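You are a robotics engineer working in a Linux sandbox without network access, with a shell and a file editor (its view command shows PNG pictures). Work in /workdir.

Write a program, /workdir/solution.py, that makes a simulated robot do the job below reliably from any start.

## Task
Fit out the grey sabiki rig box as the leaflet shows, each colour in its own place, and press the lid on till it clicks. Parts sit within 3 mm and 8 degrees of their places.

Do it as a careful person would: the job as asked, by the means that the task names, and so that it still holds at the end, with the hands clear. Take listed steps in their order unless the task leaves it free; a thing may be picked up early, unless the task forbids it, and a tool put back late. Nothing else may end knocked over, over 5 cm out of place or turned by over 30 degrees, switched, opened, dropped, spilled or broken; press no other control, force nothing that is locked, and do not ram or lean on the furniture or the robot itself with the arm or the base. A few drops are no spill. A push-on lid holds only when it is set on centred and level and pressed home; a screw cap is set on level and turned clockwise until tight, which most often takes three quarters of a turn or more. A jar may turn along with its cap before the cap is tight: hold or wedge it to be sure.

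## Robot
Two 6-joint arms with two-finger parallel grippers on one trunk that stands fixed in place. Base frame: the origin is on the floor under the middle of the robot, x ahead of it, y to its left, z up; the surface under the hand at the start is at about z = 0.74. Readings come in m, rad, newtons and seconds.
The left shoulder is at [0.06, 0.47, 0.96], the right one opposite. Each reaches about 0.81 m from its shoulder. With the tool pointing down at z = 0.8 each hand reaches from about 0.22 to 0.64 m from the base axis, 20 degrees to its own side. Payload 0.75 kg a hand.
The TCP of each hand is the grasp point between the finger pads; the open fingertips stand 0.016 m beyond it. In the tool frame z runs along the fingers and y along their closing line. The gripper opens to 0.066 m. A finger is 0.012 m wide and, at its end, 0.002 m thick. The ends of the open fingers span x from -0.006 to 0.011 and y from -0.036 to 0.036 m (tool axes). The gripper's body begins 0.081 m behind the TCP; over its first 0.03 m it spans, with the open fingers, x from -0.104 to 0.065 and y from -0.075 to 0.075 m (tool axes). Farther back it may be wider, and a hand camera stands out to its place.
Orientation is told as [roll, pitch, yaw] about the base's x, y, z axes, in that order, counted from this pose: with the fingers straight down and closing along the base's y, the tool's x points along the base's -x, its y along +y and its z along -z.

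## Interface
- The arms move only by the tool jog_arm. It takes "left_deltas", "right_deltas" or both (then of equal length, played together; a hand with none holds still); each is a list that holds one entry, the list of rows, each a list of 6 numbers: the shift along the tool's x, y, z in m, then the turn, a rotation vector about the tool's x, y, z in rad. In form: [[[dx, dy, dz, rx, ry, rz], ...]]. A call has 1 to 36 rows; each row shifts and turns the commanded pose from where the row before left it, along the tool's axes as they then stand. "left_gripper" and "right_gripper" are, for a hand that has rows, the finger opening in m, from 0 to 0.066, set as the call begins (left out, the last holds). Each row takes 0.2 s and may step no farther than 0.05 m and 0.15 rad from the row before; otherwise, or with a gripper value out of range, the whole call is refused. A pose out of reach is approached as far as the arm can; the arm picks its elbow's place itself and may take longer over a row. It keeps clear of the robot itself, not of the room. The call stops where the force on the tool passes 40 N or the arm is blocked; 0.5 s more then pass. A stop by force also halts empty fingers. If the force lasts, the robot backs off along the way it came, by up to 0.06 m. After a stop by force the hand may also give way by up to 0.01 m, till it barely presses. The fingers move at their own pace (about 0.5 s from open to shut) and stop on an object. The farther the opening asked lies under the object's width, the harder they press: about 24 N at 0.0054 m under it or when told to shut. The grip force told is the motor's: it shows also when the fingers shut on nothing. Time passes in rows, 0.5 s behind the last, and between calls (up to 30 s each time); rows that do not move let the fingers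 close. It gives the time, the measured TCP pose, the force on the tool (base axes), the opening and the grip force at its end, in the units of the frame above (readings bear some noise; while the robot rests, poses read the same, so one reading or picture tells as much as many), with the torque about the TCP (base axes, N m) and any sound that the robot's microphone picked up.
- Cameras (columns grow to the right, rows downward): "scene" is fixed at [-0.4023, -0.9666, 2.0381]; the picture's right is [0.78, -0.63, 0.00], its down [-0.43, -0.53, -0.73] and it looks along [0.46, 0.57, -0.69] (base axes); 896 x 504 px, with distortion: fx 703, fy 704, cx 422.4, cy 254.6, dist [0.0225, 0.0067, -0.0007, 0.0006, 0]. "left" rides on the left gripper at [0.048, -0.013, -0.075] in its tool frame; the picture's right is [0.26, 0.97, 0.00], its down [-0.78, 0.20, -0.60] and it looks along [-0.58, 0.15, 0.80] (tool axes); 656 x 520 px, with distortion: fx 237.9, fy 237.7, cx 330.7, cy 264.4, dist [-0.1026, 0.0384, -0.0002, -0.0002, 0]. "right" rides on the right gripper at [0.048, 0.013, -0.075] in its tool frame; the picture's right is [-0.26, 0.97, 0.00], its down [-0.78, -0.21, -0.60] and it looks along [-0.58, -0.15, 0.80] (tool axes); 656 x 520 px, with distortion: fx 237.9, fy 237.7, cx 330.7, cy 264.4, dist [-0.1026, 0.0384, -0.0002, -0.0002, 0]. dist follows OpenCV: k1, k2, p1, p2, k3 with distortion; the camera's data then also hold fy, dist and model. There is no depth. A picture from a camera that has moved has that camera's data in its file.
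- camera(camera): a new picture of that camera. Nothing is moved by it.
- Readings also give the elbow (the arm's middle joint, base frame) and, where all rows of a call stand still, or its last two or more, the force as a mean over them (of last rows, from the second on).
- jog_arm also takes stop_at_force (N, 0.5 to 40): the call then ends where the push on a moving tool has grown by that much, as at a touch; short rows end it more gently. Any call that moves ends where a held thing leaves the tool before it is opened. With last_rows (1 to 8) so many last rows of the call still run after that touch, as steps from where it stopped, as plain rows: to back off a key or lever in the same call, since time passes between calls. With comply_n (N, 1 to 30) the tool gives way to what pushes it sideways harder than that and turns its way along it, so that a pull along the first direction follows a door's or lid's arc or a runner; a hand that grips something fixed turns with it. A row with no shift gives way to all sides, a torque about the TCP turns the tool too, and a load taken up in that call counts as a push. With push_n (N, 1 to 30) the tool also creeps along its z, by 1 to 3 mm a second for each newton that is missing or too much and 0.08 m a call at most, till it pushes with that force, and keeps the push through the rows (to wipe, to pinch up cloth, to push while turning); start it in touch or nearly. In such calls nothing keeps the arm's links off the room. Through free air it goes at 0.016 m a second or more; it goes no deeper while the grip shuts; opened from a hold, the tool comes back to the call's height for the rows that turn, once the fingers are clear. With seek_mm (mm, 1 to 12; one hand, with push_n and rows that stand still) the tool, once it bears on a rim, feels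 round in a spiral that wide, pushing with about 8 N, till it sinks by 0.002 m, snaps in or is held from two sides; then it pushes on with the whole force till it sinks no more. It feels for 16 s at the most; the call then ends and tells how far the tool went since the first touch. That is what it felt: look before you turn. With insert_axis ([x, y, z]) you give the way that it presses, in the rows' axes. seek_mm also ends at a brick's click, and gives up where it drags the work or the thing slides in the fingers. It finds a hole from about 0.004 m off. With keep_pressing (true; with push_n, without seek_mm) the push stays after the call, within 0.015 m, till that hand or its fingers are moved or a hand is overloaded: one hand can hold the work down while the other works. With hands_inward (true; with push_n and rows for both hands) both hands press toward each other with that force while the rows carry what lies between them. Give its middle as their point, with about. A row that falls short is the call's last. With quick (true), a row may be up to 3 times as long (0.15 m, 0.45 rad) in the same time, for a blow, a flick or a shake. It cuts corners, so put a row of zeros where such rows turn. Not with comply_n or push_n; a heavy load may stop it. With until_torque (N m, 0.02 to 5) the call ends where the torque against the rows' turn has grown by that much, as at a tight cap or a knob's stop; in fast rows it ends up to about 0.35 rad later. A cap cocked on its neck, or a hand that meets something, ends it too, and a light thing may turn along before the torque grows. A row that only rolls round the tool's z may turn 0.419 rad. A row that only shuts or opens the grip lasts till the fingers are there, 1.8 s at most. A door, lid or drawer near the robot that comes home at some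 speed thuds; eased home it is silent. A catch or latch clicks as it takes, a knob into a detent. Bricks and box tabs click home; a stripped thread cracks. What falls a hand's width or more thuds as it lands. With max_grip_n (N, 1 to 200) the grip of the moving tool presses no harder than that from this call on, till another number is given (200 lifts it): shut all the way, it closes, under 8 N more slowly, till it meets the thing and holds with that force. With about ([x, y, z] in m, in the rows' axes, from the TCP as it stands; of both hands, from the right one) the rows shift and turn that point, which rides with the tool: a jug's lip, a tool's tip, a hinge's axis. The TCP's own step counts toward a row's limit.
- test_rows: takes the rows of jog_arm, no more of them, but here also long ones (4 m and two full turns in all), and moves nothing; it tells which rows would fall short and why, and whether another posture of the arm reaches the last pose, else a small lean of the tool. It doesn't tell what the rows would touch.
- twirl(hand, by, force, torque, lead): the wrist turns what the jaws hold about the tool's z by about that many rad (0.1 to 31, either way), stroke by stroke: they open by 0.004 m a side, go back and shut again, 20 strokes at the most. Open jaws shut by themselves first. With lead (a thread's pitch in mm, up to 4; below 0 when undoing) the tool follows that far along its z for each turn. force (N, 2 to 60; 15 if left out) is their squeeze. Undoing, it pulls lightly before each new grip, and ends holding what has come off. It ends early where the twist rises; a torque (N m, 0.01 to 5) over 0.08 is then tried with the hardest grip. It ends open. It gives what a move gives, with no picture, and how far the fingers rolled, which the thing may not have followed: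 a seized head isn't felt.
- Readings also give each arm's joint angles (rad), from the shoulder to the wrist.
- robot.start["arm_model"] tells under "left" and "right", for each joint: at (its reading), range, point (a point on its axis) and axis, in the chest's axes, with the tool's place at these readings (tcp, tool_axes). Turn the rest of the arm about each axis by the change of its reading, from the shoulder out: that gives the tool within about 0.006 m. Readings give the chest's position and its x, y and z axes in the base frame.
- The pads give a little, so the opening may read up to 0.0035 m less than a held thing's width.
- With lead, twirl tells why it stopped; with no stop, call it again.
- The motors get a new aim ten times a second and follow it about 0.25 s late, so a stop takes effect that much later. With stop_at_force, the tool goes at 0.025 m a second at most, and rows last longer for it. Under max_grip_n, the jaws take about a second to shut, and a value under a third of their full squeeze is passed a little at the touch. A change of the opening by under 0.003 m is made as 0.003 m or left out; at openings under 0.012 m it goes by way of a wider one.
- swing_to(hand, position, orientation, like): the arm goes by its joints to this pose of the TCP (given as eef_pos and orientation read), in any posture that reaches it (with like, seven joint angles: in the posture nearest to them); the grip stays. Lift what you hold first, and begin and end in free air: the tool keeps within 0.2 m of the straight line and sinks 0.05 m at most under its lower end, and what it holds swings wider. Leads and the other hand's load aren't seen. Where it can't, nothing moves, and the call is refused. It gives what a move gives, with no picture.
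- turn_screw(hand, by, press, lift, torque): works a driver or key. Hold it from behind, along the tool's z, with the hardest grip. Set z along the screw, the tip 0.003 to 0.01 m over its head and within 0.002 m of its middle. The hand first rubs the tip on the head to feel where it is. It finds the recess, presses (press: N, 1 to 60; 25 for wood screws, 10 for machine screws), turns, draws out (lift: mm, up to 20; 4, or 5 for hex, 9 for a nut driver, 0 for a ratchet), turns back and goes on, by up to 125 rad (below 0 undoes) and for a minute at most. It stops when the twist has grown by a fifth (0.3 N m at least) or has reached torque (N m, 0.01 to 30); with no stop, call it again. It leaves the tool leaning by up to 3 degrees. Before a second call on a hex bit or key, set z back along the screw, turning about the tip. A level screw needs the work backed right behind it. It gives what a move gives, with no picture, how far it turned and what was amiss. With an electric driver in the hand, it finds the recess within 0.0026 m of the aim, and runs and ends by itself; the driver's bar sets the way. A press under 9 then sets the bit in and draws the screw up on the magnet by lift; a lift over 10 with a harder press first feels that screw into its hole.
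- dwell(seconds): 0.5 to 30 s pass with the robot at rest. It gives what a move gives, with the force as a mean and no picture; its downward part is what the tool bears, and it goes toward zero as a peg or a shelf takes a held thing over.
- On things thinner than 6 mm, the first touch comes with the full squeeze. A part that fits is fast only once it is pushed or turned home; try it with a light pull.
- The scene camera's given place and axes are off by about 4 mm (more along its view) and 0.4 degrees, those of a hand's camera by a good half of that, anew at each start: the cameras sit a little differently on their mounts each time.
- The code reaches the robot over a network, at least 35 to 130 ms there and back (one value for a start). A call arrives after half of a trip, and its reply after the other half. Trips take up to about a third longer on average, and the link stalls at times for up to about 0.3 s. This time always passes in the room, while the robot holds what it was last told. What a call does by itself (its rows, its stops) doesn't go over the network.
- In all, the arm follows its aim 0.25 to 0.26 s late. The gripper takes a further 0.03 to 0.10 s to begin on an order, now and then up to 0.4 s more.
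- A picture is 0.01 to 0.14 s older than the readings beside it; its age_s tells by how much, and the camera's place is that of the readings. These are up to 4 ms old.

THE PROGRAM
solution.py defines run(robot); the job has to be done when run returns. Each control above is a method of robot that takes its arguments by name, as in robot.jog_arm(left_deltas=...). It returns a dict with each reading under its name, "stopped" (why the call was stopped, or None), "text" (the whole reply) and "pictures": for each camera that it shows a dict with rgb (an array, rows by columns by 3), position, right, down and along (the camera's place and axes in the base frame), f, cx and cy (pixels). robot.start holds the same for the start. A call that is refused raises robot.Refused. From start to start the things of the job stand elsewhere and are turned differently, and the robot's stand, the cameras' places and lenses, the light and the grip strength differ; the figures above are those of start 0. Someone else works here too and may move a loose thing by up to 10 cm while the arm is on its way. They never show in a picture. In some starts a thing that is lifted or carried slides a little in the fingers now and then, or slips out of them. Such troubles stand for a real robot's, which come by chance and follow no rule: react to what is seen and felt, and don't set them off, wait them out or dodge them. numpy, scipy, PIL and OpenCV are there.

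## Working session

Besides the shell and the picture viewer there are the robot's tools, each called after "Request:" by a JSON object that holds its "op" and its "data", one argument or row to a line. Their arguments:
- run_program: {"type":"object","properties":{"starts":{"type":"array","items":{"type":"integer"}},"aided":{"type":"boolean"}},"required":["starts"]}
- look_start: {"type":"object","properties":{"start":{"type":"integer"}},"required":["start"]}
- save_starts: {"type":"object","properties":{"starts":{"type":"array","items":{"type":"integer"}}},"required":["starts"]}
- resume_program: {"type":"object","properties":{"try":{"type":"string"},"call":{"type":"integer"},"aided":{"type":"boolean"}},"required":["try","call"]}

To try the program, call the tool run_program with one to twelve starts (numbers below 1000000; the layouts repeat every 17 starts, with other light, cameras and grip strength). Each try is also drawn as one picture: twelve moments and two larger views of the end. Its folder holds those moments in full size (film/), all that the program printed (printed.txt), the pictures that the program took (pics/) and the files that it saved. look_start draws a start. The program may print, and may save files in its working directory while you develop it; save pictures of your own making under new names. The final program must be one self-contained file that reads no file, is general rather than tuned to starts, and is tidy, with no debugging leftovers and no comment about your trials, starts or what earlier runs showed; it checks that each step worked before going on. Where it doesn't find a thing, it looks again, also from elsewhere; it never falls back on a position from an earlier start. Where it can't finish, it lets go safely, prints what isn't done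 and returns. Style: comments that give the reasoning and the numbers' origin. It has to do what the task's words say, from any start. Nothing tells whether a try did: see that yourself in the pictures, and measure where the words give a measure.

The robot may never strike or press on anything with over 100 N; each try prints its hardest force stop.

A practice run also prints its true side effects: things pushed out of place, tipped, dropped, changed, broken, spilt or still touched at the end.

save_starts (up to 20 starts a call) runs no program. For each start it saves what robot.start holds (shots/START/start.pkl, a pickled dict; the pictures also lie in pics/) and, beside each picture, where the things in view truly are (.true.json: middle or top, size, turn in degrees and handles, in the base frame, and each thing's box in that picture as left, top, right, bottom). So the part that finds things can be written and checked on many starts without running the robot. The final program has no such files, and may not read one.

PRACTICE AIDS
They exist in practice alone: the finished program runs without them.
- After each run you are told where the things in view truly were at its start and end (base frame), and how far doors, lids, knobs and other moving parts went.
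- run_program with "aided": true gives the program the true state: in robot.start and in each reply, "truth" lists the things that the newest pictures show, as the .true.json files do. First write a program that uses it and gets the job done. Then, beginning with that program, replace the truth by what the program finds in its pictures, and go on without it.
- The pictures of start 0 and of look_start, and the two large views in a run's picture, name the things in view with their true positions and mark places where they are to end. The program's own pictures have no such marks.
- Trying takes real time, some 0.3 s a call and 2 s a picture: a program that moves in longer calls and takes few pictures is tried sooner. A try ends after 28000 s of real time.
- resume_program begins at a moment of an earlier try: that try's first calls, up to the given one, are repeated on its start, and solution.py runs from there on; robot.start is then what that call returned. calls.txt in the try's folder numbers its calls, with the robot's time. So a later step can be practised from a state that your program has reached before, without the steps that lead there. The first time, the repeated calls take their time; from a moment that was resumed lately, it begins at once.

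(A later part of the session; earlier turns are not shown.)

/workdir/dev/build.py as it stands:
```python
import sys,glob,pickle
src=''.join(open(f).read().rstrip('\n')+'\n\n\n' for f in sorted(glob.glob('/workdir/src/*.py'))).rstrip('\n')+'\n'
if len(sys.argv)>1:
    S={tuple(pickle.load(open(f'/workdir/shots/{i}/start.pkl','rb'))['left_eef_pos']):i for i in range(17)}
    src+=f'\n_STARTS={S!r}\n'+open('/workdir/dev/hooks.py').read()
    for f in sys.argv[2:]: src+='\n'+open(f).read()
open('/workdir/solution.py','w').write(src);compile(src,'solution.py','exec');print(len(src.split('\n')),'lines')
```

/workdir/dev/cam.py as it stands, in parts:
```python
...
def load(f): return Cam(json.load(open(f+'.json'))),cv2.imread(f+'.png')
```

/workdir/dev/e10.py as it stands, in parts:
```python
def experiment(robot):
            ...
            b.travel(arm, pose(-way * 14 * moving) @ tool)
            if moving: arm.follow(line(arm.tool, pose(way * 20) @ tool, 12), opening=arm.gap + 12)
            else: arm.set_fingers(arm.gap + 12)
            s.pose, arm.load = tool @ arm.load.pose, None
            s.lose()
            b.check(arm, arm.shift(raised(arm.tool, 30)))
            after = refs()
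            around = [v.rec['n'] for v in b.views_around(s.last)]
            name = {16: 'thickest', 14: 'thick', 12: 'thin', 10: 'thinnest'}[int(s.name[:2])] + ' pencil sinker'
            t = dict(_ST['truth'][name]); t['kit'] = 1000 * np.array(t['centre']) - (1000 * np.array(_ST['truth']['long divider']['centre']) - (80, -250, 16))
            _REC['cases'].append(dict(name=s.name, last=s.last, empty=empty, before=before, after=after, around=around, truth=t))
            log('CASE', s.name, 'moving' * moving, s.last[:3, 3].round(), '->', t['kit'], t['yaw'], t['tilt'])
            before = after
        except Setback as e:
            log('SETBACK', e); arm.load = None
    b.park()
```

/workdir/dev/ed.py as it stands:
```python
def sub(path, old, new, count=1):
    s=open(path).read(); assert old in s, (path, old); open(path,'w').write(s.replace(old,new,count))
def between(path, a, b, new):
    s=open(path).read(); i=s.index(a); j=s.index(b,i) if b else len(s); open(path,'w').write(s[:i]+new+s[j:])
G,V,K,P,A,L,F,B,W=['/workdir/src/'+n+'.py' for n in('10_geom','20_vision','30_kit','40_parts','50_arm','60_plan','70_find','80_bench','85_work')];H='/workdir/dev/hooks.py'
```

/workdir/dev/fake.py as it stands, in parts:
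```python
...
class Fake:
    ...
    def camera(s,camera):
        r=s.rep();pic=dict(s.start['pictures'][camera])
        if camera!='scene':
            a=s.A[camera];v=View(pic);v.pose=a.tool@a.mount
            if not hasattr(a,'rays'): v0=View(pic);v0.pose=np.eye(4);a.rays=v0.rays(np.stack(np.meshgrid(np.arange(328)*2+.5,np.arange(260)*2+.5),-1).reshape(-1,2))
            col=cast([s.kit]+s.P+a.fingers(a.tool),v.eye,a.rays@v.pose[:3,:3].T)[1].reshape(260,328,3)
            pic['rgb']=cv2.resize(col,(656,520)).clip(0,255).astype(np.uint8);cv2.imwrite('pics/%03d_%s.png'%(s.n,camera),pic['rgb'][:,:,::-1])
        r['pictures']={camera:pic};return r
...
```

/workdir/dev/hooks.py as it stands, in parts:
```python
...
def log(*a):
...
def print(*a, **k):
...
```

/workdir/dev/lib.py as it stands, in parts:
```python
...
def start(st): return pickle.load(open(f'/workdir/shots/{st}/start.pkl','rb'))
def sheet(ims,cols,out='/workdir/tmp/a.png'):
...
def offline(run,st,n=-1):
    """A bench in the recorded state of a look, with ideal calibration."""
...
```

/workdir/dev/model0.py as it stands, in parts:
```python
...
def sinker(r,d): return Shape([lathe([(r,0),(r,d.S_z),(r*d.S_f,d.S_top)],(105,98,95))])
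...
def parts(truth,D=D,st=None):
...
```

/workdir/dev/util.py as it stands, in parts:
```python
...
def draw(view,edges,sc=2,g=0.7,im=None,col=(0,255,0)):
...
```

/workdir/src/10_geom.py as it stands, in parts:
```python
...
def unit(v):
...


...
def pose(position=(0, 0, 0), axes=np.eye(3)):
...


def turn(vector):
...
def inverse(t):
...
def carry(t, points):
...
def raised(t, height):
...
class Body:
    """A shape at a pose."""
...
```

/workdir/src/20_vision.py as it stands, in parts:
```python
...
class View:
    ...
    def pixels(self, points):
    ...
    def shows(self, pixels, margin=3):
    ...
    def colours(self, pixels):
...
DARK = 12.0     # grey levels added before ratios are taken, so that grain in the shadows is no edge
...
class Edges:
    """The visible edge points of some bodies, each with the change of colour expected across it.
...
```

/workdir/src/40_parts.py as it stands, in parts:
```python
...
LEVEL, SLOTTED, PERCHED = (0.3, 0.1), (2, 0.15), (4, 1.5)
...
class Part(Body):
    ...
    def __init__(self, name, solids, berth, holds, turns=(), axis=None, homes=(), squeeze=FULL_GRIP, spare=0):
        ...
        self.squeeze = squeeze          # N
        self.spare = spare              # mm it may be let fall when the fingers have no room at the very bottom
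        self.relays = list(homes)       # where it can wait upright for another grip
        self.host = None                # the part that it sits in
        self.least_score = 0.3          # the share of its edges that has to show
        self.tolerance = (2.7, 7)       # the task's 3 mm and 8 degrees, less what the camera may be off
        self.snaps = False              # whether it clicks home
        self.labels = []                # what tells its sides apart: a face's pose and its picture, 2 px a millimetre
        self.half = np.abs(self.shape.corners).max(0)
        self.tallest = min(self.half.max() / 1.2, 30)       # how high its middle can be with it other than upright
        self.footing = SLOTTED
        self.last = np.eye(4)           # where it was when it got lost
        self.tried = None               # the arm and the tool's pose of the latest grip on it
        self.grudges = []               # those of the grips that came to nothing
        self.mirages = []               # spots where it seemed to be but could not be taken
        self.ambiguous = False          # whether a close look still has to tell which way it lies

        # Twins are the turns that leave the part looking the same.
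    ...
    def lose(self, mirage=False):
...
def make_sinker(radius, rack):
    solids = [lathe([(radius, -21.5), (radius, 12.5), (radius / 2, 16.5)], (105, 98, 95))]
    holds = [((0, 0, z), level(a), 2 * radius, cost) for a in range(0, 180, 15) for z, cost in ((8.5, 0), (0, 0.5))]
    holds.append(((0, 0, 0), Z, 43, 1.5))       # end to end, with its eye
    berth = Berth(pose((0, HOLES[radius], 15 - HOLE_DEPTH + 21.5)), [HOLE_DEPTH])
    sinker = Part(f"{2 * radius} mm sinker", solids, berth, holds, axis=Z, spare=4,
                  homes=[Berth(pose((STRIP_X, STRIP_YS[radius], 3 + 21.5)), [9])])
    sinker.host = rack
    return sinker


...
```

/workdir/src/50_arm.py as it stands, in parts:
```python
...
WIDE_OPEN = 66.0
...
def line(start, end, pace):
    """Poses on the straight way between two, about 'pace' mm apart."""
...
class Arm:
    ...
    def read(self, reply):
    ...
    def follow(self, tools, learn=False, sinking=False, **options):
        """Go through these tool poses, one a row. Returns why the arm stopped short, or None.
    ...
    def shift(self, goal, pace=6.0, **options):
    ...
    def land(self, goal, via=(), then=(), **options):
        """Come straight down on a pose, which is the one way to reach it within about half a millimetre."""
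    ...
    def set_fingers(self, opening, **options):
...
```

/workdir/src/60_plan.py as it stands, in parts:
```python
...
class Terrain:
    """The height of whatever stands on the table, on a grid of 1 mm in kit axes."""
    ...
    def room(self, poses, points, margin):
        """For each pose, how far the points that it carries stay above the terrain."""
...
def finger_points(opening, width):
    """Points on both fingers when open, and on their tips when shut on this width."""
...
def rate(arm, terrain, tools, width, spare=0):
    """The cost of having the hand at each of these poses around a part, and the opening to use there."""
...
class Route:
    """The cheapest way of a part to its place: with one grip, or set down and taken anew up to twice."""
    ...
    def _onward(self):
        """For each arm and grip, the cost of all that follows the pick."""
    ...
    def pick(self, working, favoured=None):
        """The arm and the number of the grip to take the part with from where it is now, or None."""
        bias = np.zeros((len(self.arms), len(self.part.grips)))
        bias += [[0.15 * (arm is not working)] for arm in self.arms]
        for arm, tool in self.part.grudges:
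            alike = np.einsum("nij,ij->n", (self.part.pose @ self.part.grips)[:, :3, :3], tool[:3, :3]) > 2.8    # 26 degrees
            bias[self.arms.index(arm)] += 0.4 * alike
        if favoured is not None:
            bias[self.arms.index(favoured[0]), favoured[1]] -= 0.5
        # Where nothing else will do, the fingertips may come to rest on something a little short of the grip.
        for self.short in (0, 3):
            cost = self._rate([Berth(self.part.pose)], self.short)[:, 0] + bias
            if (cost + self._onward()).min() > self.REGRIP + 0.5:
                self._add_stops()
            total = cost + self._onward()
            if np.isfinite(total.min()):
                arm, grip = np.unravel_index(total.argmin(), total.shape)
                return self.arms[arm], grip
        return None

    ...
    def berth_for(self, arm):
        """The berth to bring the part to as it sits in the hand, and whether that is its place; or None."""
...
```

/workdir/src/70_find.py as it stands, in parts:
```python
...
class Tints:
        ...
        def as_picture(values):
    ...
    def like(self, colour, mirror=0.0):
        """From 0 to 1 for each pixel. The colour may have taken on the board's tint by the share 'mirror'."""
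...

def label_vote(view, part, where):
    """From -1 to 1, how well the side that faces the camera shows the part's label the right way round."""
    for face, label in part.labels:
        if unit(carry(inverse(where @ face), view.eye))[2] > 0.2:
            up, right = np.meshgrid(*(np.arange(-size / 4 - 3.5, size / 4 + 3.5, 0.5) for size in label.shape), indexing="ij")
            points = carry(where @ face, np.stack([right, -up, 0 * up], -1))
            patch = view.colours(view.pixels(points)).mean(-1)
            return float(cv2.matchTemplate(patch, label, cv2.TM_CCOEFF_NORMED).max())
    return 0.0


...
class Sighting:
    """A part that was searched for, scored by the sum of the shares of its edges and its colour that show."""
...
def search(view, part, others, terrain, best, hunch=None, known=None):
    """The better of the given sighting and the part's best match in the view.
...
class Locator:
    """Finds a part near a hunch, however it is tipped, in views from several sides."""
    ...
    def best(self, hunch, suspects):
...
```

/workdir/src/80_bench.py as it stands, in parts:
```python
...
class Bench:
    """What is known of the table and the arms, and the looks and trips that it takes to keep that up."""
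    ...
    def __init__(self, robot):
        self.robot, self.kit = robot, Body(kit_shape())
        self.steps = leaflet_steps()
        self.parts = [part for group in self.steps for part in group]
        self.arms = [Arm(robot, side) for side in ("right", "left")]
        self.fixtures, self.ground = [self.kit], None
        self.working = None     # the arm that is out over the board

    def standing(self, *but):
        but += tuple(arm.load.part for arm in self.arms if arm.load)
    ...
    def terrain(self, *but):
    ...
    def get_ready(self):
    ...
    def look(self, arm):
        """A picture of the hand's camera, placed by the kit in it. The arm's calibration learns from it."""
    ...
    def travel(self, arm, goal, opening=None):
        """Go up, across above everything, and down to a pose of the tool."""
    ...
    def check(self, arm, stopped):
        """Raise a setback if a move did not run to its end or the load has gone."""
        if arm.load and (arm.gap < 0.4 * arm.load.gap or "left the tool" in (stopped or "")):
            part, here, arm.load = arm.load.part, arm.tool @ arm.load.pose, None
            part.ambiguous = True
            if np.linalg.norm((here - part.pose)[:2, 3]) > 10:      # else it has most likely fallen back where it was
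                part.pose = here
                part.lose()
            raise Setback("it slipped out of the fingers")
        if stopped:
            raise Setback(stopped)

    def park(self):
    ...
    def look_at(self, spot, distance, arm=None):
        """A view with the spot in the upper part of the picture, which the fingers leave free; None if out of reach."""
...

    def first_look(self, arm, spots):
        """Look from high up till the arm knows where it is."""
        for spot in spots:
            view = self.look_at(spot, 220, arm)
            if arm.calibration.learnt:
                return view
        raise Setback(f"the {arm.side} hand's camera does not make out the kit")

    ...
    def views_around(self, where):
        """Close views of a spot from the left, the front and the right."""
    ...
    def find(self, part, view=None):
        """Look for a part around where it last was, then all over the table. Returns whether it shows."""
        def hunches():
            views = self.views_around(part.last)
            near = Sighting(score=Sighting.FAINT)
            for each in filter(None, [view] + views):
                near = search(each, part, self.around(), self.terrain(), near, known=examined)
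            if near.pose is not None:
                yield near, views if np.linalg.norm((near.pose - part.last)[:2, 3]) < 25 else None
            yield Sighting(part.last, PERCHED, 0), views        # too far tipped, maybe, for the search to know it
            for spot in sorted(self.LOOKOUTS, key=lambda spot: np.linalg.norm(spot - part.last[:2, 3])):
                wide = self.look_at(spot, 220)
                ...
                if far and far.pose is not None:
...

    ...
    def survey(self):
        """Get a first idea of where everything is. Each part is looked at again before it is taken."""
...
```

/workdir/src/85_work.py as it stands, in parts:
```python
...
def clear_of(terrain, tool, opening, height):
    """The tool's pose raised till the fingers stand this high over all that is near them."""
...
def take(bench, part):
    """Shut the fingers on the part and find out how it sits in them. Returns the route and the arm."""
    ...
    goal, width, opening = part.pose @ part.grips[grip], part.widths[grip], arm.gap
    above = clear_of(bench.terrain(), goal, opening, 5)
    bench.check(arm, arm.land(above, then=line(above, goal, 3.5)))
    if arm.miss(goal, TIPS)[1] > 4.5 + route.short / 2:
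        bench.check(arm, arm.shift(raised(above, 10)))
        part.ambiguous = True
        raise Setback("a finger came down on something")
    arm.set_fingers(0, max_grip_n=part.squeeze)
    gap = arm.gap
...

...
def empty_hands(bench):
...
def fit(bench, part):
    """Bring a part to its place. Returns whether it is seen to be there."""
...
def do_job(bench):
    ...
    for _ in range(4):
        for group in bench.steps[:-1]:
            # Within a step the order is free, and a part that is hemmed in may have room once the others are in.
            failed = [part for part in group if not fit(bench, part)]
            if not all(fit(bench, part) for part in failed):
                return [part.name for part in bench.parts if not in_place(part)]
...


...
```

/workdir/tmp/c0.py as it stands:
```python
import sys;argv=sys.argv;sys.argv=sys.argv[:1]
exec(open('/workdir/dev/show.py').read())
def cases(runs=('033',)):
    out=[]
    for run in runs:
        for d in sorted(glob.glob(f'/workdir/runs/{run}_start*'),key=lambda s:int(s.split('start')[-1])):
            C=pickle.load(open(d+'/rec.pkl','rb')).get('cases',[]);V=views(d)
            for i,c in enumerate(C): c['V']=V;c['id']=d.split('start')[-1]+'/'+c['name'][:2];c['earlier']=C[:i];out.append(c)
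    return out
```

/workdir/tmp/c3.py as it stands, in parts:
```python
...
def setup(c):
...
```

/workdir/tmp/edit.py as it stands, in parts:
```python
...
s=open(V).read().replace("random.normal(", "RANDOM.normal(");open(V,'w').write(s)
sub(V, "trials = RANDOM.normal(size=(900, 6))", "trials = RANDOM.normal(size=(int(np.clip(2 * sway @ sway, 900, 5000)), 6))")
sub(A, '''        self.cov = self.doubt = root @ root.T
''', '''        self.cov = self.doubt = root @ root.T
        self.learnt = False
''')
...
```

View /workdir/tmp/a.png

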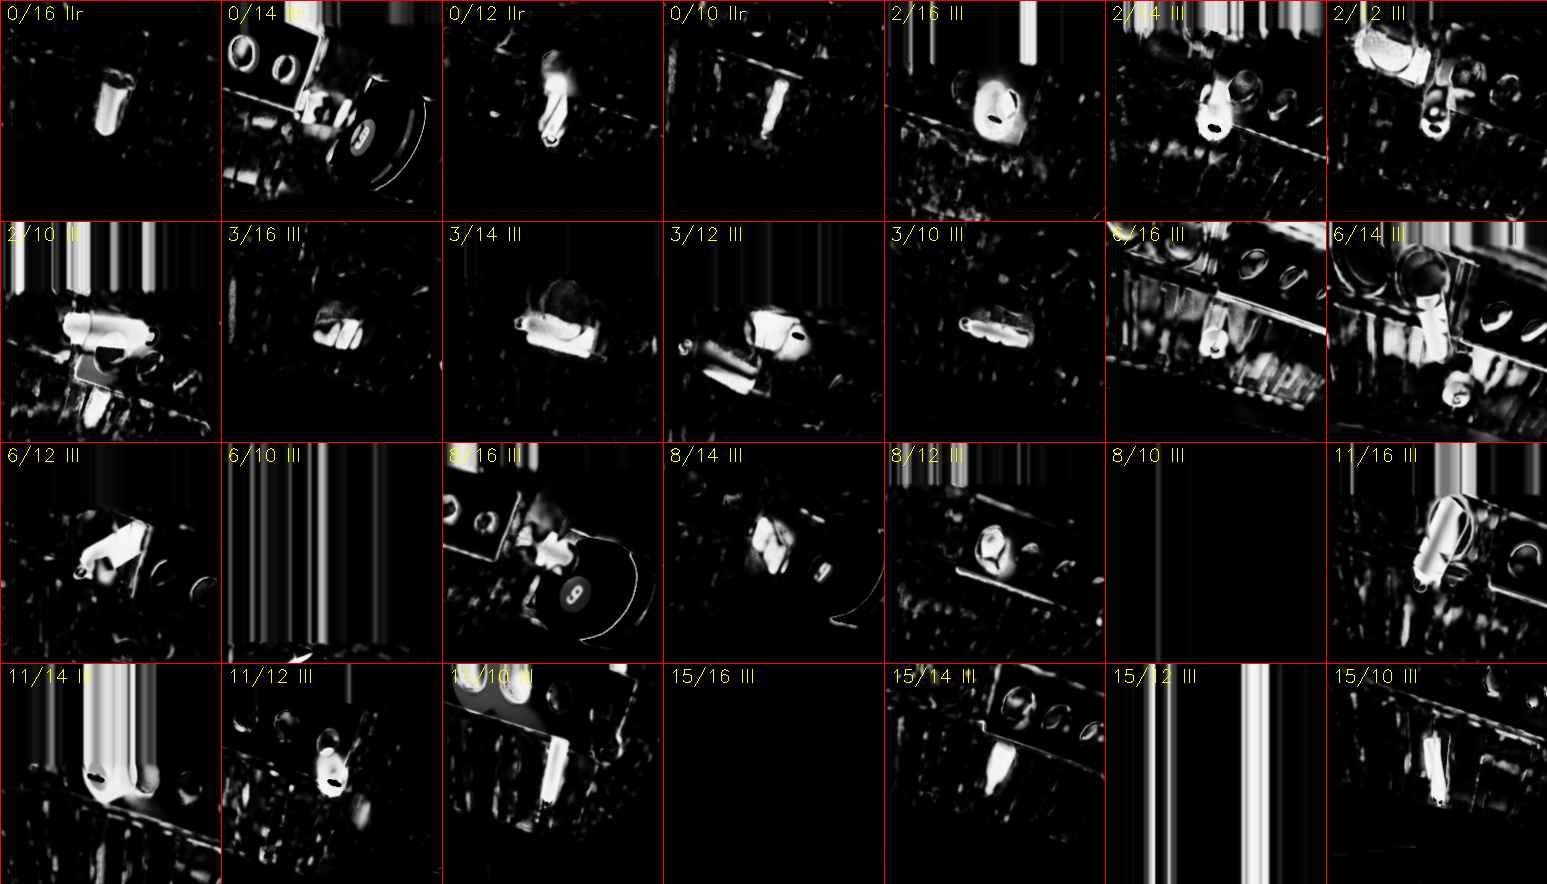

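```bash
cd /workdir && cat > tmp/p2.py <<'E'
exec(open('/workdir/dev/ed.py').read())
between(F,'''            change = cv2.GaussianBlur(np.maximum''','''    def like(self''','''            change = cv2.medianBlur((100 * np.maximum(gained, -0.4 * gained)).clip(0, 99).astype(np.uint8), 9) / np.float32(10)
            self.new = change ** 4 / (change ** 4 + 1)

''')
between(F,'''        if self.new is not None:''','''    def pits''','''        # In the grey box, a darker or lighter grey may be mere light and shade. Only an earlier view can tell.
        kin = cv2.dilate((unit(self.known) @ unit(colour) > 0.998).astype(np.float32), np.ones((5, 5))) * (max(colour) < 150)
        if self.new is not None:
            return (self.new * like / (like + self.explained * (1 - kin) + 0.01)).astype(np.float32)
        return (like / (like + np.maximum(self.explained, 3 * like * kin) + 0.01)).astype(np.float32)

''')
E
python3 tmp/p2.py && cat > tmp/c4.py <<'E'
import sys;ARG=sys.argv[1:];__name__='x'
exec(open('/workdir/tmp/c3.py').read())
def f(s,t):
    if s is None or s.pose is None: return 'None'.ljust(30)
    return f"{s.score:.2f}/{s.edges:.2f} d{np.linalg.norm(s.pose[:3,3]-t['kit']):4.1f} t{np.degrees(np.arccos(s.pose[2,2].clip(-1,1)))-t['tilt']:4.0f} {'LSP'[[LEVEL,SLOTTED,PERCHED].index(s.footing)]}".ljust(30)
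SKIP=('15/16','6/10','8/10','15/12')
out={}
for c in [c for c in cases() if c['id'] not in SKIP][int(ARG[0])::2]:
    after,around,part,others=setup(c);t=c['truth'];T=Terrain(others);t0=time.time()
    near=Sighting(score=Sighting.FAINT)
    for v in after: near=search(v,part,others,T,near,known=[])
    a=b=None
    if near.pose is not None:
        a=Locator(after,part,others,T).best(near,())
        b=Locator(after+around,part,others,T).best(near,())
    out[c['id']]=[x and x.pose for x in(near,a,b)]
    print(c['id'].ljust(6),f(near,t),f(a,t),f(b,t),round(time.time()-t0),flush=True)
pickle.dump(out,open(f'/workdir/tmp/c4_{ARG[0]}.pkl','wb'))
E
(python3 tmp/c4.py 0 > tmp/o0.txt 2>&1 & python3 tmp/c4.py 1 > tmp/o1.txt 2>&1; wait); cat tmp/o0.txt tmp/o1.txt | sort -n
```

```text
0/10   1.25/0.46 d 0.9 t  -7 P        0.98/0.58 d 1.4 t  -5 P        0.83/0.55 d 0.7 t  -3 P        5
0/12   1.27/0.72 d 1.2 t   1 P        1.18/0.65 d 1.3 t   0 P        0.97/0.57 d 1.3 t   0 P        4
0/14   0.75/0.43 d58.4 t-108 P        0.97/0.56 d 0.7 t   1 P        0.97/0.48 d 8.2 t -51 P        5
0/16   1.51/0.70 d11.0 t -81 P        1.38/0.63 d 1.5 t  -1 P        1.01/0.57 d 1.1 t  -2 P        6
2/10   1.36/0.63 d58.2 t   0 P        0.99/0.51 d55.6 t -18 P        1.17/0.59 d 0.3 t  -1 P        5
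2/12   1.36/0.76 d45.4 t  92 P        1.18/0.63 d45.2 t  92 P        0.92/0.57 d45.0 t  91 P        6
2/14   1.37/0.66 d 0.8 t   2 P        1.20/0.64 d 0.7 t   0 P        1.05/0.63 d 0.8 t   0 P        4
2/16   1.19/0.80 d 0.6 t   0 P        1.34/0.72 d 0.4 t   1 P        1.26/0.70 d 0.3 t   1 P        5
3/10   1.38/0.79 d 0.4 t  -3 P        1.39/0.64 d 0.5 t  -2 P        1.13/0.64 d 0.6 t  -2 P        6
3/12   0.90/0.65 d39.5 t  57 P        0.56/0.37 d37.6 t  45 P        0.86/0.50 d 0.4 t  -1 P        6
3/14   1.33/0.71 d 9.2 t  -0 P        1.15/0.64 d 8.6 t   3 P        0.90/0.56 d 8.9 t   4 P        6
3/16   1.17/0.47 d 2.1 t-132 P        1.48/0.73 d 1.7 t   1 P        1.22/0.75 d 1.7 t   1 P        7
6/12   1.17/0.55 d14.6 t  47 P        1.16/0.70 d 0.7 t   0 P        0.93/0.62 d 0.7 t   0 P        5
6/14   1.26/0.66 d 1.7 t  -1 P        1.06/0.66 d 1.8 t   2 P        0.94/0.65 d 1.0 t   2 P        6
6/16   1.37/0.72 d 1.5 t   1 P        1.31/0.62 d 1.0 t   1 P        1.05/0.63 d 1.0 t   1 P        5
8/12   0.84/0.71 d475.9 t  90 L       0.35/0.35 d476.5 t  90 L       0.35/0.35 d476.5 t  90 L       5
8/14   0.98/0.75 d548.8 t -23 L       0.35/0.35 d552.7 t -23 L       0.35/0.35 d552.7 t -23 L       5
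8/16   0.83/0.66 d567.3 t  32 L       0.42/0.42 d566.8 t  32 L       0.42/0.42 d566.8 t  32 L       6
11/10  1.48/0.73 d 3.7 t  -4 P        1.35/0.65 d 0.9 t   3 P        1.02/0.59 d 0.8 t   0 P        6
11/12  1.17/0.58 d 0.3 t   1 P        1.32/0.64 d 0.4 t   0 P        1.24/0.63 d 0.5 t   0 P        6
11/14  1.33/0.73 d 0.5 t   2 P        1.21/0.73 d 0.4 t   0 P        1.18/0.73 d 0.4 t   0 P        5
11/16  1.33/0.76 d 4.2 t  19 P        1.30/0.77 d 0.3 t  -1 P        1.06/0.73 d 0.4 t  -0 P        7
15/10  1.41/0.71 d 3.4 t   4 P        1.58/0.69 d 0.7 t  -2 P        1.19/0.67 d 0.6 t  -2 P        5
15/14  1.47/0.69 d 4.2 t -13 P        1.37/0.70 d 1.0 t   0 P        1.07/0.66 d 1.2 t   3 P        7
```

```bash
cd /workdir && cat > tmp/c5.py <<'E'
import sys;ARG=sys.argv[1:];__name__='x'
exec(open('/workdir/tmp/c3.py').read())
R={**pickle.load(open('/workdir/tmp/c4_0.pkl','rb')),**pickle.load(open('/workdir/tmp/c4_1.pkl','rb'))};ims=[]
for c in cases():
    if c['id'] not in R: continue
    t=c['truth'];good=[p for p in R[c['id']][1:] if p is not None and np.linalg.norm(p[:3,3]-t['kit'])<10]
    if not good or t['tilt']<5 and t['kit'][2]>50: continue
    b=offline('033',int(c['id'].split('/')[0]),c['after'][0]);part=[p for p in b.parts if p.name==c['name']][0];part.pose=good[0]
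    r=Route(part,b.arms,b.terrain(part));ch=r.pick(b.arms[1]);s='None'
    if ch:
        g=part.pose@part.grips[ch[1]];s=f"{ch[0].side} w{part.widths[ch[1]]} short {r.short} z{g[:3,2].round(2)} open {rate(ch[0],r.terrain,g[None],part.widths[ch[1]],r.short)[1][0]} onward {r._onward()[b.arms.index(ch[0]),ch[1]]:.1f}"
    print(c['id'],part.pose[:3,3].round(),part.pose[:3,2].round(2),s)
    if c['id'] in('0/16','0/10','3/14','3/16','6/14','15/14','11/10'):
        after,around,part,others=setup(c)
        for v in after:
            u=v.pixels(t['kit']);im=draw(v,Edges(v,[Body(part.shape,good[0])],others,60),2)
            ims.append(cv2.getRectSubPix(im,(220,220),tuple(map(float,2*u))))
sheet([ims[j*3+i] for i in range(3) for j in range(len(ims)//3)],len(ims)//3)
E
python3 tmp/c5.py
```

```text
0/16 [ 7. -0. 17.] [ 1.   -0.02  0.02] None
0/14 [-20. 125.  25.] [-0.02  0.89 -0.45] left w14.0 short 3 z[ 0.01 -0.07 -1.  ] open 28.0 onward 4.2
0/10 [14. 93. 11.] [ 0.99 -0.03 -0.1 ] None
2/10 [-41.  21.  39.] [-0.19  0.98  0.02] left w10.0 short 3 z[ 0.12 -0.58 -0.81] open 24.0 onward 1.1
3/16 [ 8. 33. 26.] [ 0.53 -0.39 -0.75] left w16.0 short 0 z[ 0.17 -0.1  -0.98] open 21.0 onward 7.9
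3/14 [-22. -12.  22.] [ 0.02  1.   -0.06] left w14.0 short 0 z[-0.22 -0.65 -0.73] open 18.0 onward 3.0
3/12 [-44.   5.  34.] [-0.28  0.49  0.83] left w12.0 short 0 z[ 0.12 -0.16 -0.98] open 26.0 onward 0.2
3/10 [  3. -14.  25.] [ 0.01 -1.    0.03] right w10.0 short 0 z[-0.01  0.59 -0.81] open 14.0 onward 3.0
6/16 [ 2. 16. 42.] [-0.01  0.01  1.  ] left w16.0 short 0 z[ 0.19 -0.19 -0.96] open 30.0 onward 0.1
6/14 [-13.  -3.  21.] [ 0.9   0.37 -0.23] right w14.0 short 3 z[ 0.26  0.11 -0.96] open 18.0 onward 4.3
6/12 [-35.  -5.  35.] [ 0.34 -0.63  0.7 ] right w12.0 short 0 z[-0.01  0.31 -0.95] open 26.0 onward 0.7
11/16 [-21. -21.  23.] [ 0.88 -0.33  0.34] right w16.0 short 0 z[-0.1   0.27 -0.96] open 30.0 onward 2.4
11/10 [ 6. 76. 23.] [ 1.    0.04 -0.06] left w10.0 short 3 z[ 0.07 -0.   -1.  ] open 24.0 onward 4.1
15/14 [12. 30. 13.] [ 0.98 -0.02 -0.19] None
15/10 [23. 43. 25.] [ 0.97  0.25 -0.  ] left w10.0 short 3 z[ 0.37  0.1  -0.92] open 24.0 onward 3.9
```

View /workdir/tmp/a.png

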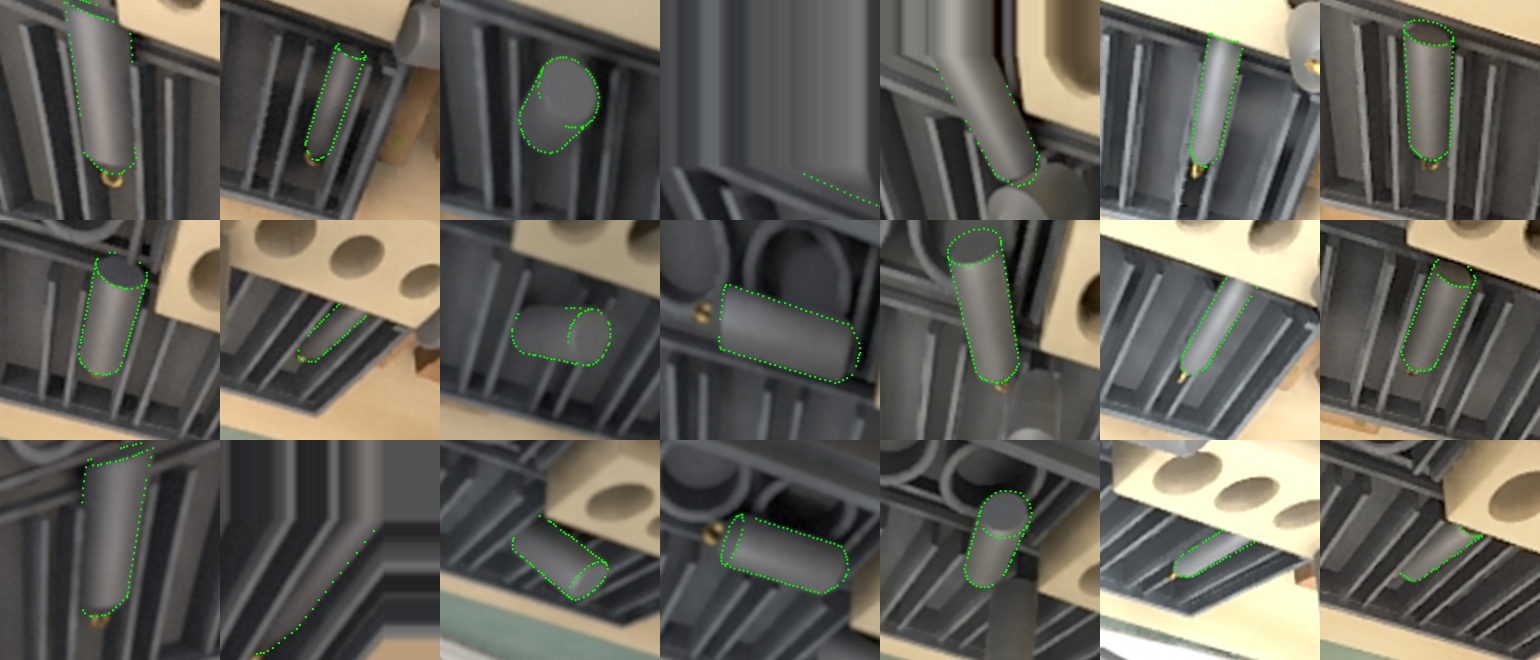

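```bash
cd /workdir && cat > tmp/c6.py <<'E'
import sys;ARG=sys.argv[1:];__name__='x'
exec(open('/workdir/tmp/c3.py').read())
R={**pickle.load(open('/workdir/tmp/c4_0.pkl','rb')),**pickle.load(open('/workdir/tmp/c4_1.pkl','rb'))};ims=[]
def vote(view,where):
    right,up=np.mgrid[-9:9:0.5,-9:9:0.5]
    pts=carry(where,(0,0,18.5))+np.stack([right,up],-1)@view.pose[:3,:2].T
    u=view.pixels(pts)
    y=(np.log(view.colours(u)+DARK)@np.float32([.5,.5,-1]))
    y=cv2.morphologyEx(cv2.GaussianBlur(y,(0,0),1),cv2.MORPH_TOPHAT,np.ones((11,11)))
    return float((y*view.shows(u))[11:-11,11:-11].max())
for c in cases():
    t=c['truth']
    if t['tilt']<30 or t['kit'][2]<-20: continue
    after,around,part,others=setup(c)
    good=[p for p in R.get(c['id'],[0])[1:] if p is not None and np.linalg.norm(p[:3,3]-t['kit'])<10]
    if not good:
        z=unit([0.,1,0]);h=Sighting(pose(t['kit']),PERCHED,0);good=[Locator(around,part,others,Terrain(others)).best(h,()).pose]
    W=good[0];Fl=W@pose(-5*Z)@turn(np.pi*X)
    print(c['id'].ljust(6),'d%.0f'%np.linalg.norm(W[:3,3]-t['kit']),np.array([vote(v,W) for v in after+around]),np.array([vote(v,Fl) for v in after+around]))
E
python3 tmp/c6.py
```

```text
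0/16   d1 [0.6  0.3  0.42 0.31 0.34 0.38] [0.05 0.05 0.12 0.04 0.09 0.12]
0/14   d1 [0.67 0.22 0.   0.83 0.44 0.24] [0.04 0.11 0.   0.1  0.1  0.05]
0/10   d1 [0.45 0.42 0.59 0.21 0.24 0.3 ] [0.06 0.01 0.   0.05 0.02 0.02]
2/10   d0 [0.   0.47 0.44 0.36 0.28 0.36] [0.   0.05 0.21 0.03 0.03 0.11]
3/16   d2 [0.01 0.02 0.02 0.01 0.01 0.02] [0.01 0.02 0.02 0.01 0.01 0.02]
3/14   d9 [0.02 0.05 0.05 0.01 0.02 0.03] [0.   0.53 0.51 0.52 0.31 0.3 ]
3/12   d0 [0.   0.58 0.46 0.59 0.35 0.31] [0.   0.02 0.02 0.01 0.02 0.02]
3/10   d0 [0.76 0.44 0.49 0.69 0.4  0.39] [0.06 0.03 0.02 0.02 0.02 0.05]
6/14   d2 [0.08 0.47 0.01 0.33 0.03 0.01] [0.   0.02 0.01 0.02 0.02 0.02]
6/12   d1 [0.   0.65 0.44 0.74 0.66 0.27] [0.   0.09 0.08 0.08 0.06 0.06]
6/10   d1 [0.   0.   0.53 0.4  0.73 0.82] [0.   0.   0.   0.02 0.03 0.02]
8/16   d9 [0.02 0.02 0.06 0.03 0.01 0.01] [0.04 0.01 0.   0.   0.01 0.12]
8/14   d16 [0.29 0.32 0.   0.11 0.25 0.64] [0.35 0.25 0.12 0.03 0.09 0.28]
8/10   d87 [0.14 0.07 0.03 0.04 0.1  0.13] [0.19 0.01 0.01 0.17 0.12 0.02]
11/16  d0 [0.88 0.53 0.56 0.66 0.37 0.44] [0.   0.05 0.03 0.07 0.02 0.04]
11/10  d1 [1.05 0.51 0.71 0.55 0.45 0.41] [0.03 0.01 0.07 0.04 0.02 0.04]
15/14  d1 [0.4  0.36 0.18 0.4  0.17 0.09] [0.08 0.21 0.01 0.06 0.14 0.13]
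15/12  d1 [0.   0.   0.   0.55 0.41 0.64] [0.   0.   0.01 0.01 0.08 0.1 ]
15/10  d1 [0.6  0.48 0.28 0.7  0.52 0.3 ] [0.07 0.09 0.08 0.06 0.09 0.11]
```

```bash
cd /workdir && cat > tmp/p3.py <<'E'
exec(open('/workdir/dev/ed.py').read())
sub(P,'''        self.half = np.abs(self.shape.corners).max(0)
''','''        self.eye = None                 # or what tells its ends apart: the middle of a ring of brass wire
        self.shortfalls = (0, 3)        # mm by which the fingers may stay above a grip, where nothing else will do
        self.half = np.abs(self.shape.corners).max(0)
''')
sub(P,'''    sinker.host = rack
''','''    sinker.host, sinker.eye = rack, 18.5 * Z
    sinker.shortfalls += (7.5,)         # from a winder's slot, no more than a pinch of it stands out
''')
sub(L,'''        # Where nothing else will do, the fingertips may come to rest on something a little short of the grip.
        for self.short in (0, 3):
''','''        for self.short in self.part.shortfalls:
''')
sub(F,'''def label_vote(view, part, where):
    """From -1 to 1, how well the side that faces the camera shows the part's label the right way round."""
''','''def brass_vote(view, point):
    """From 0 to 1, how clearly a line that is yellower than its surroundings shows within 3.5 mm of a point."""
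    pixels = view.pixels(point + np.dstack(np.mgrid[-9:9:0.5, -9:9:0.5]) @ view.pose[:3, :2].T)
    yellow = cv2.GaussianBlur(np.log(view.colours(pixels) + DARK) @ np.float32([0.5, 0.5, -1]), (0, 0), 1)
    lines = cv2.morphologyEx(yellow, cv2.MORPH_TOPHAT, np.ones((11, 11))) * view.shows(pixels)
    return float(np.interp(lines[11:-11, 11:-11].max(), (0.1, 0.35), (0, 1)))       # from mere grain to wire in the shade


def label_vote(view, part, where):
    """From -1 to 1, how well the side that faces the camera shows the part's label or eye the right way round."""
    if part.eye is not None:
        return brass_vote(view, carry(where, part.eye))
''')
sub(F,'''            self.new = change ** 4 / (change ** 4 + 1)
''','''            self.new = change ** 4 / (change ** 4 + 1) * as_picture(depth < 260)
''')
sub(B,'''        self.working = None     # the arm that is out over the board
''','''        self.working = None     # the arm that is out over the board
        self.box_views = []     # views of the box before any sinker is carried over it, each with its arm
''')
sub(B,'''    def first_look(self''','''    def picture_box(self):
        """A sinker that falls into the box is grey on grey. It will show only against these views."""
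        views = (self.look_at((-25, y), 125) for y in (-50, 20, 90))
        self.box_views = [(view, self.working) for view in views if view]

    def look_again(self, before, arm):
        self.travel(arm, before.pose @ inverse(arm.mount), WIDE_OPEN)
        view = self.look(arm)
        view.before = before
        return view

    def first_look(self''')
between(B,'''        def hunches():''','''        part.lose()
        best, examined''','''        def likeliest(views):
            hunch = Sighting(score=Sighting.FAINT)
            for each in filter(None, views):
                hunch = search(each, part, self.around(), self.terrain(), hunch, known=examined)
            return [] if hunch.pose is None else [hunch]

        def hunches():
            views = self.views_around(part.last)
            for near in likeliest([view] + views):
                yield near, views if np.linalg.norm((near.pose - part.last)[:2, 3]) < 25 else None
            yield Sighting(part.last, PERCHED, 0), views        # too far tipped, maybe, for the search to know it
            if part.host:
                views = [self.look_again(*pair) for pair in self.box_views]
                examined.clear()
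                yield from ((in_box, views) for in_box in likeliest(views))
            for spot in sorted(self.LOOKOUTS, key=lambda spot: np.linalg.norm(spot - part.last[:2, 3])):
                yield from ((far, None) for far in likeliest([self.look_at(spot, 220)]))

''')
sub(W,'''        for group in bench.steps[:-1]:
''','''        for group in bench.steps[:-1]:
            if group[0].host and not bench.box_views:
                bench.picture_box()
''')
sub(W,'''    above = clear_of(bench.terrain(), goal, opening, 5)
    bench.check(arm, arm.land(above, then=line(above, goal, 3.5)))
''','''    above = clear_of(bench.terrain(), goal, opening, 5)
    # The fingertips may come to rest on something. But ribs between them have to be passed over as they shut.
    wide, shut = (route.terrain.room(goal[None], finger_points(gap, gap), 0.9)[0] for gap in (opening, width))
    goal = raised(goal, 0.3 - shut if shut < min(wide - 1, 0) else max(-wide - 3, 0))
    bench.check(arm, arm.land(above, then=line(above, goal, 3.5)))
''')
E
python3 tmp/p3.py && sed -i 's/^    a=b=None/    a=b=None/' tmp/c4.py && python3 - <<'E'
s=open('/workdir/tmp/c4.py').read()
s=s.replace("        b=Locator(after+around,part,others,T).best(near,())\n","""    if not c['earlier']:
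        c['before']=c['empty'];after,around,part,others=setup(c);n2=Sighting(score=Sighting.FAINT)
        for v in after: n2=search(v,part,others,T,n2,known=[])
        b=n2.pose is not None and Locator(after,part,others,T).best(n2,()) or None
""")
open('/workdir/tmp/c4.py','w').write(s)
E
(python3 tmp/c4.py 0 > tmp/o0.txt 2>&1 & python3 tmp/c4.py 1 > tmp/o1.txt 2>&1; wait); cat tmp/o0.txt tmp/o1.txt | sort -n
```

```text
0/10   1.34/0.56 d 4.6 t -16 P        0.98/0.59 d 1.1 t  -7 P        None                           3
0/12   1.27/0.72 d 1.2 t   1 P        1.19/0.65 d 1.2 t   1 P        None                           3
0/14   0.75/0.43 d58.4 t-108 P        0.91/0.51 d 8.7 t -53 P        None                           3
0/16   1.51/0.70 d11.0 t -81 P        1.38/0.63 d 1.5 t  -1 P        0.92/0.61 d 1.0 t  -1 P        8
2/10   1.41/0.67 d59.2 t  -2 P        1.12/0.54 d57.5 t  10 P        None                           3
2/12   1.36/0.76 d45.4 t  92 P        1.14/0.60 d44.1 t  95 P        None                           2
2/14   1.29/0.70 d 0.9 t   0 P        1.16/0.64 d 0.7 t   0 P        None                           3
2/16   1.19/0.80 d 0.6 t   0 P        1.26/0.72 d 0.4 t   1 P        1.11/0.72 d 0.4 t   1 P        6
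3/10   1.38/0.79 d 0.4 t  -3 P        1.39/0.64 d 0.5 t  -2 P        None                           2
3/12   0.95/0.41 d28.9 t  64 P        0.34/0.30 d28.6 t  52 P        None                           3
3/14   1.36/0.77 d 1.3 t  -1 P        1.17/0.65 d 0.7 t  -2 P        None                           3
3/16   1.17/0.47 d 3.1 t-128 P        1.45/0.75 d 1.6 t   0 P        1.41/0.74 d 1.6 t   1 P        6
6/12   1.17/0.55 d14.6 t  47 P        1.20/0.74 d 0.6 t   0 P        None                           3
6/14   1.26/0.66 d 1.7 t  -1 P        1.06/0.66 d 1.8 t   2 P        None                           3
6/16   1.37/0.72 d 1.5 t   1 P        1.29/0.62 d 1.0 t   1 P        1.27/0.62 d 1.0 t   1 P        5
8/12   0.76/0.52 d25.0 t   4 P        0.61/0.37 d23.8 t   4 P        None                           3
8/14   0.92/0.42 d23.7 t-101 P        0.86/0.42 d 8.3 t -47 P        None                           3
8/16   0.82/0.34 d 7.6 t -47 P        0.70/0.33 d10.9 t -36 P        0.68/0.32 d11.2 t -37 P        6
11/10  1.47/0.72 d 3.6 t  -3 P        1.28/0.61 d 1.9 t   0 P        None                           3
11/12  1.17/0.58 d 0.3 t   1 P        1.20/0.64 d 0.4 t   0 P        None                           2
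11/14  1.06/0.69 d 1.0 t   3 P        1.07/0.73 d 0.4 t   0 P        None                           3
11/16  1.34/0.68 d 6.1 t  14 P        1.30/0.79 d 0.3 t  -1 P        1.26/0.81 d 0.3 t  -1 P        7
15/10  1.41/0.71 d 1.6 t  -1 P        1.57/0.69 d 0.7 t  -2 P        None                           2
15/14  1.47/0.69 d 4.4 t -13 P        1.38/0.71 d 1.1 t   0 P        None                           2
```

```bash
cd /workdir && cat > tmp/p4.py <<'E'
exec(open('/workdir/dev/ed.py').read())
sub(W,'''    goal = raised(goal, 0.3 - shut if shut < min(wide - 1, 0) else max(-wide - 3, 0))
''','''    goal = raised(goal, np.clip(0.3 - shut if shut < wide - 1 else -3 - wide, 0, route.short))
''')
sub(P,"for z, cost in ((8.5, 0), (0, 0.5))]","for z, cost in ((8.5, 0), (0, 0.5), (-15, 1))]")
E
python3 tmp/p4.py && cat > dev/e11.py <<'E'
def experiment(robot):
    b = Bench(robot); b.get_ready(); b.survey()
    rng = np.random.default_rng(int(robot.start['pictures']['scene']['rgb'].sum()) + 1)
    rack = b.parts[0]
    if not fit(b, rack): return
    b.picture_box(); _REC['box'] = [v.rec['n'] for v, _ in b.box_views]
    def truth(s):
        t = _ST['truth'][{16: 'thickest', 14: 'thick', 12: 'thin', 10: 'thinnest'}[int(s.name[:2])] + ' pencil sinker']
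        return (1000 * np.array(t['centre']) - _ST['origin']).round(), t['yaw'], t['tilt']
    ex = Bench.examine
    def examine(bb, p, *a, **k):
        r = ex(bb, p, *a, **k)
        if 'mm' in p.name: log('   TRUE', *truth(p))
        return r
    Bench.examine = examine
    for s in b.parts[1:5]:
        try:
            route, arm = take(b, s)
            x, y = (rng.uniform(-26, -14), rng.uniform(10, 70)) if rng.random() < 0.4 else (rng.uniform(-35, 0), rng.uniform(-30, 10))
            way, moving, z = unit([0.45, -1, 0]), rng.random() < 0.6, rng.uniform(10, 18)
            if s is b.parts[1] and _ST['start'] % 2: x, y, way, moving, z = -8, 0, X, True, 0
            where = route.berth_for(arm)[0].pose
            tool = pose(np.r_[x, y, 34 + 21.5 + z] - where[:3, 3]) @ where @ inverse(arm.load.pose)
            b.travel(arm, pose(-way * 14 * moving) @ tool)
            if moving: arm.follow(line(arm.tool, pose(way * 20) @ tool, 12), opening=arm.gap + 12)
            else: arm.set_fingers(arm.gap + 12)
            s.pose, arm.load = tool @ arm.load.pose, None
            s.lose(); s.ambiguous = True
            b.check(arm, arm.shift(raised(arm.tool, 30)))
            log('CASE', s.name, 'moving' * moving, s.last[:3, 3].round())
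        except Setback as e:
            log('SETBACK', e); arm.load = None
        if not bench_find_once(b, s): break
        ok = fit(b, s)
        log('RESULT', s.name, ok, *truth(s))
        if not ok: break
    empty_hands(b); b.park()
def bench_find_once(b, s):
    if s.pose is not None or b.find(s): return True
    log('RESULT', s.name, 'not found'); return False
E
python3 dev/build.py dev && python3 dev/fake.py 5 | tail -3; grep -c Traceback tmp/fake/log.txt; python3 dev/build.py dev dev/e11.py
```

```text
2547 lines
Not done: the lid's click
0
2588 lines
```

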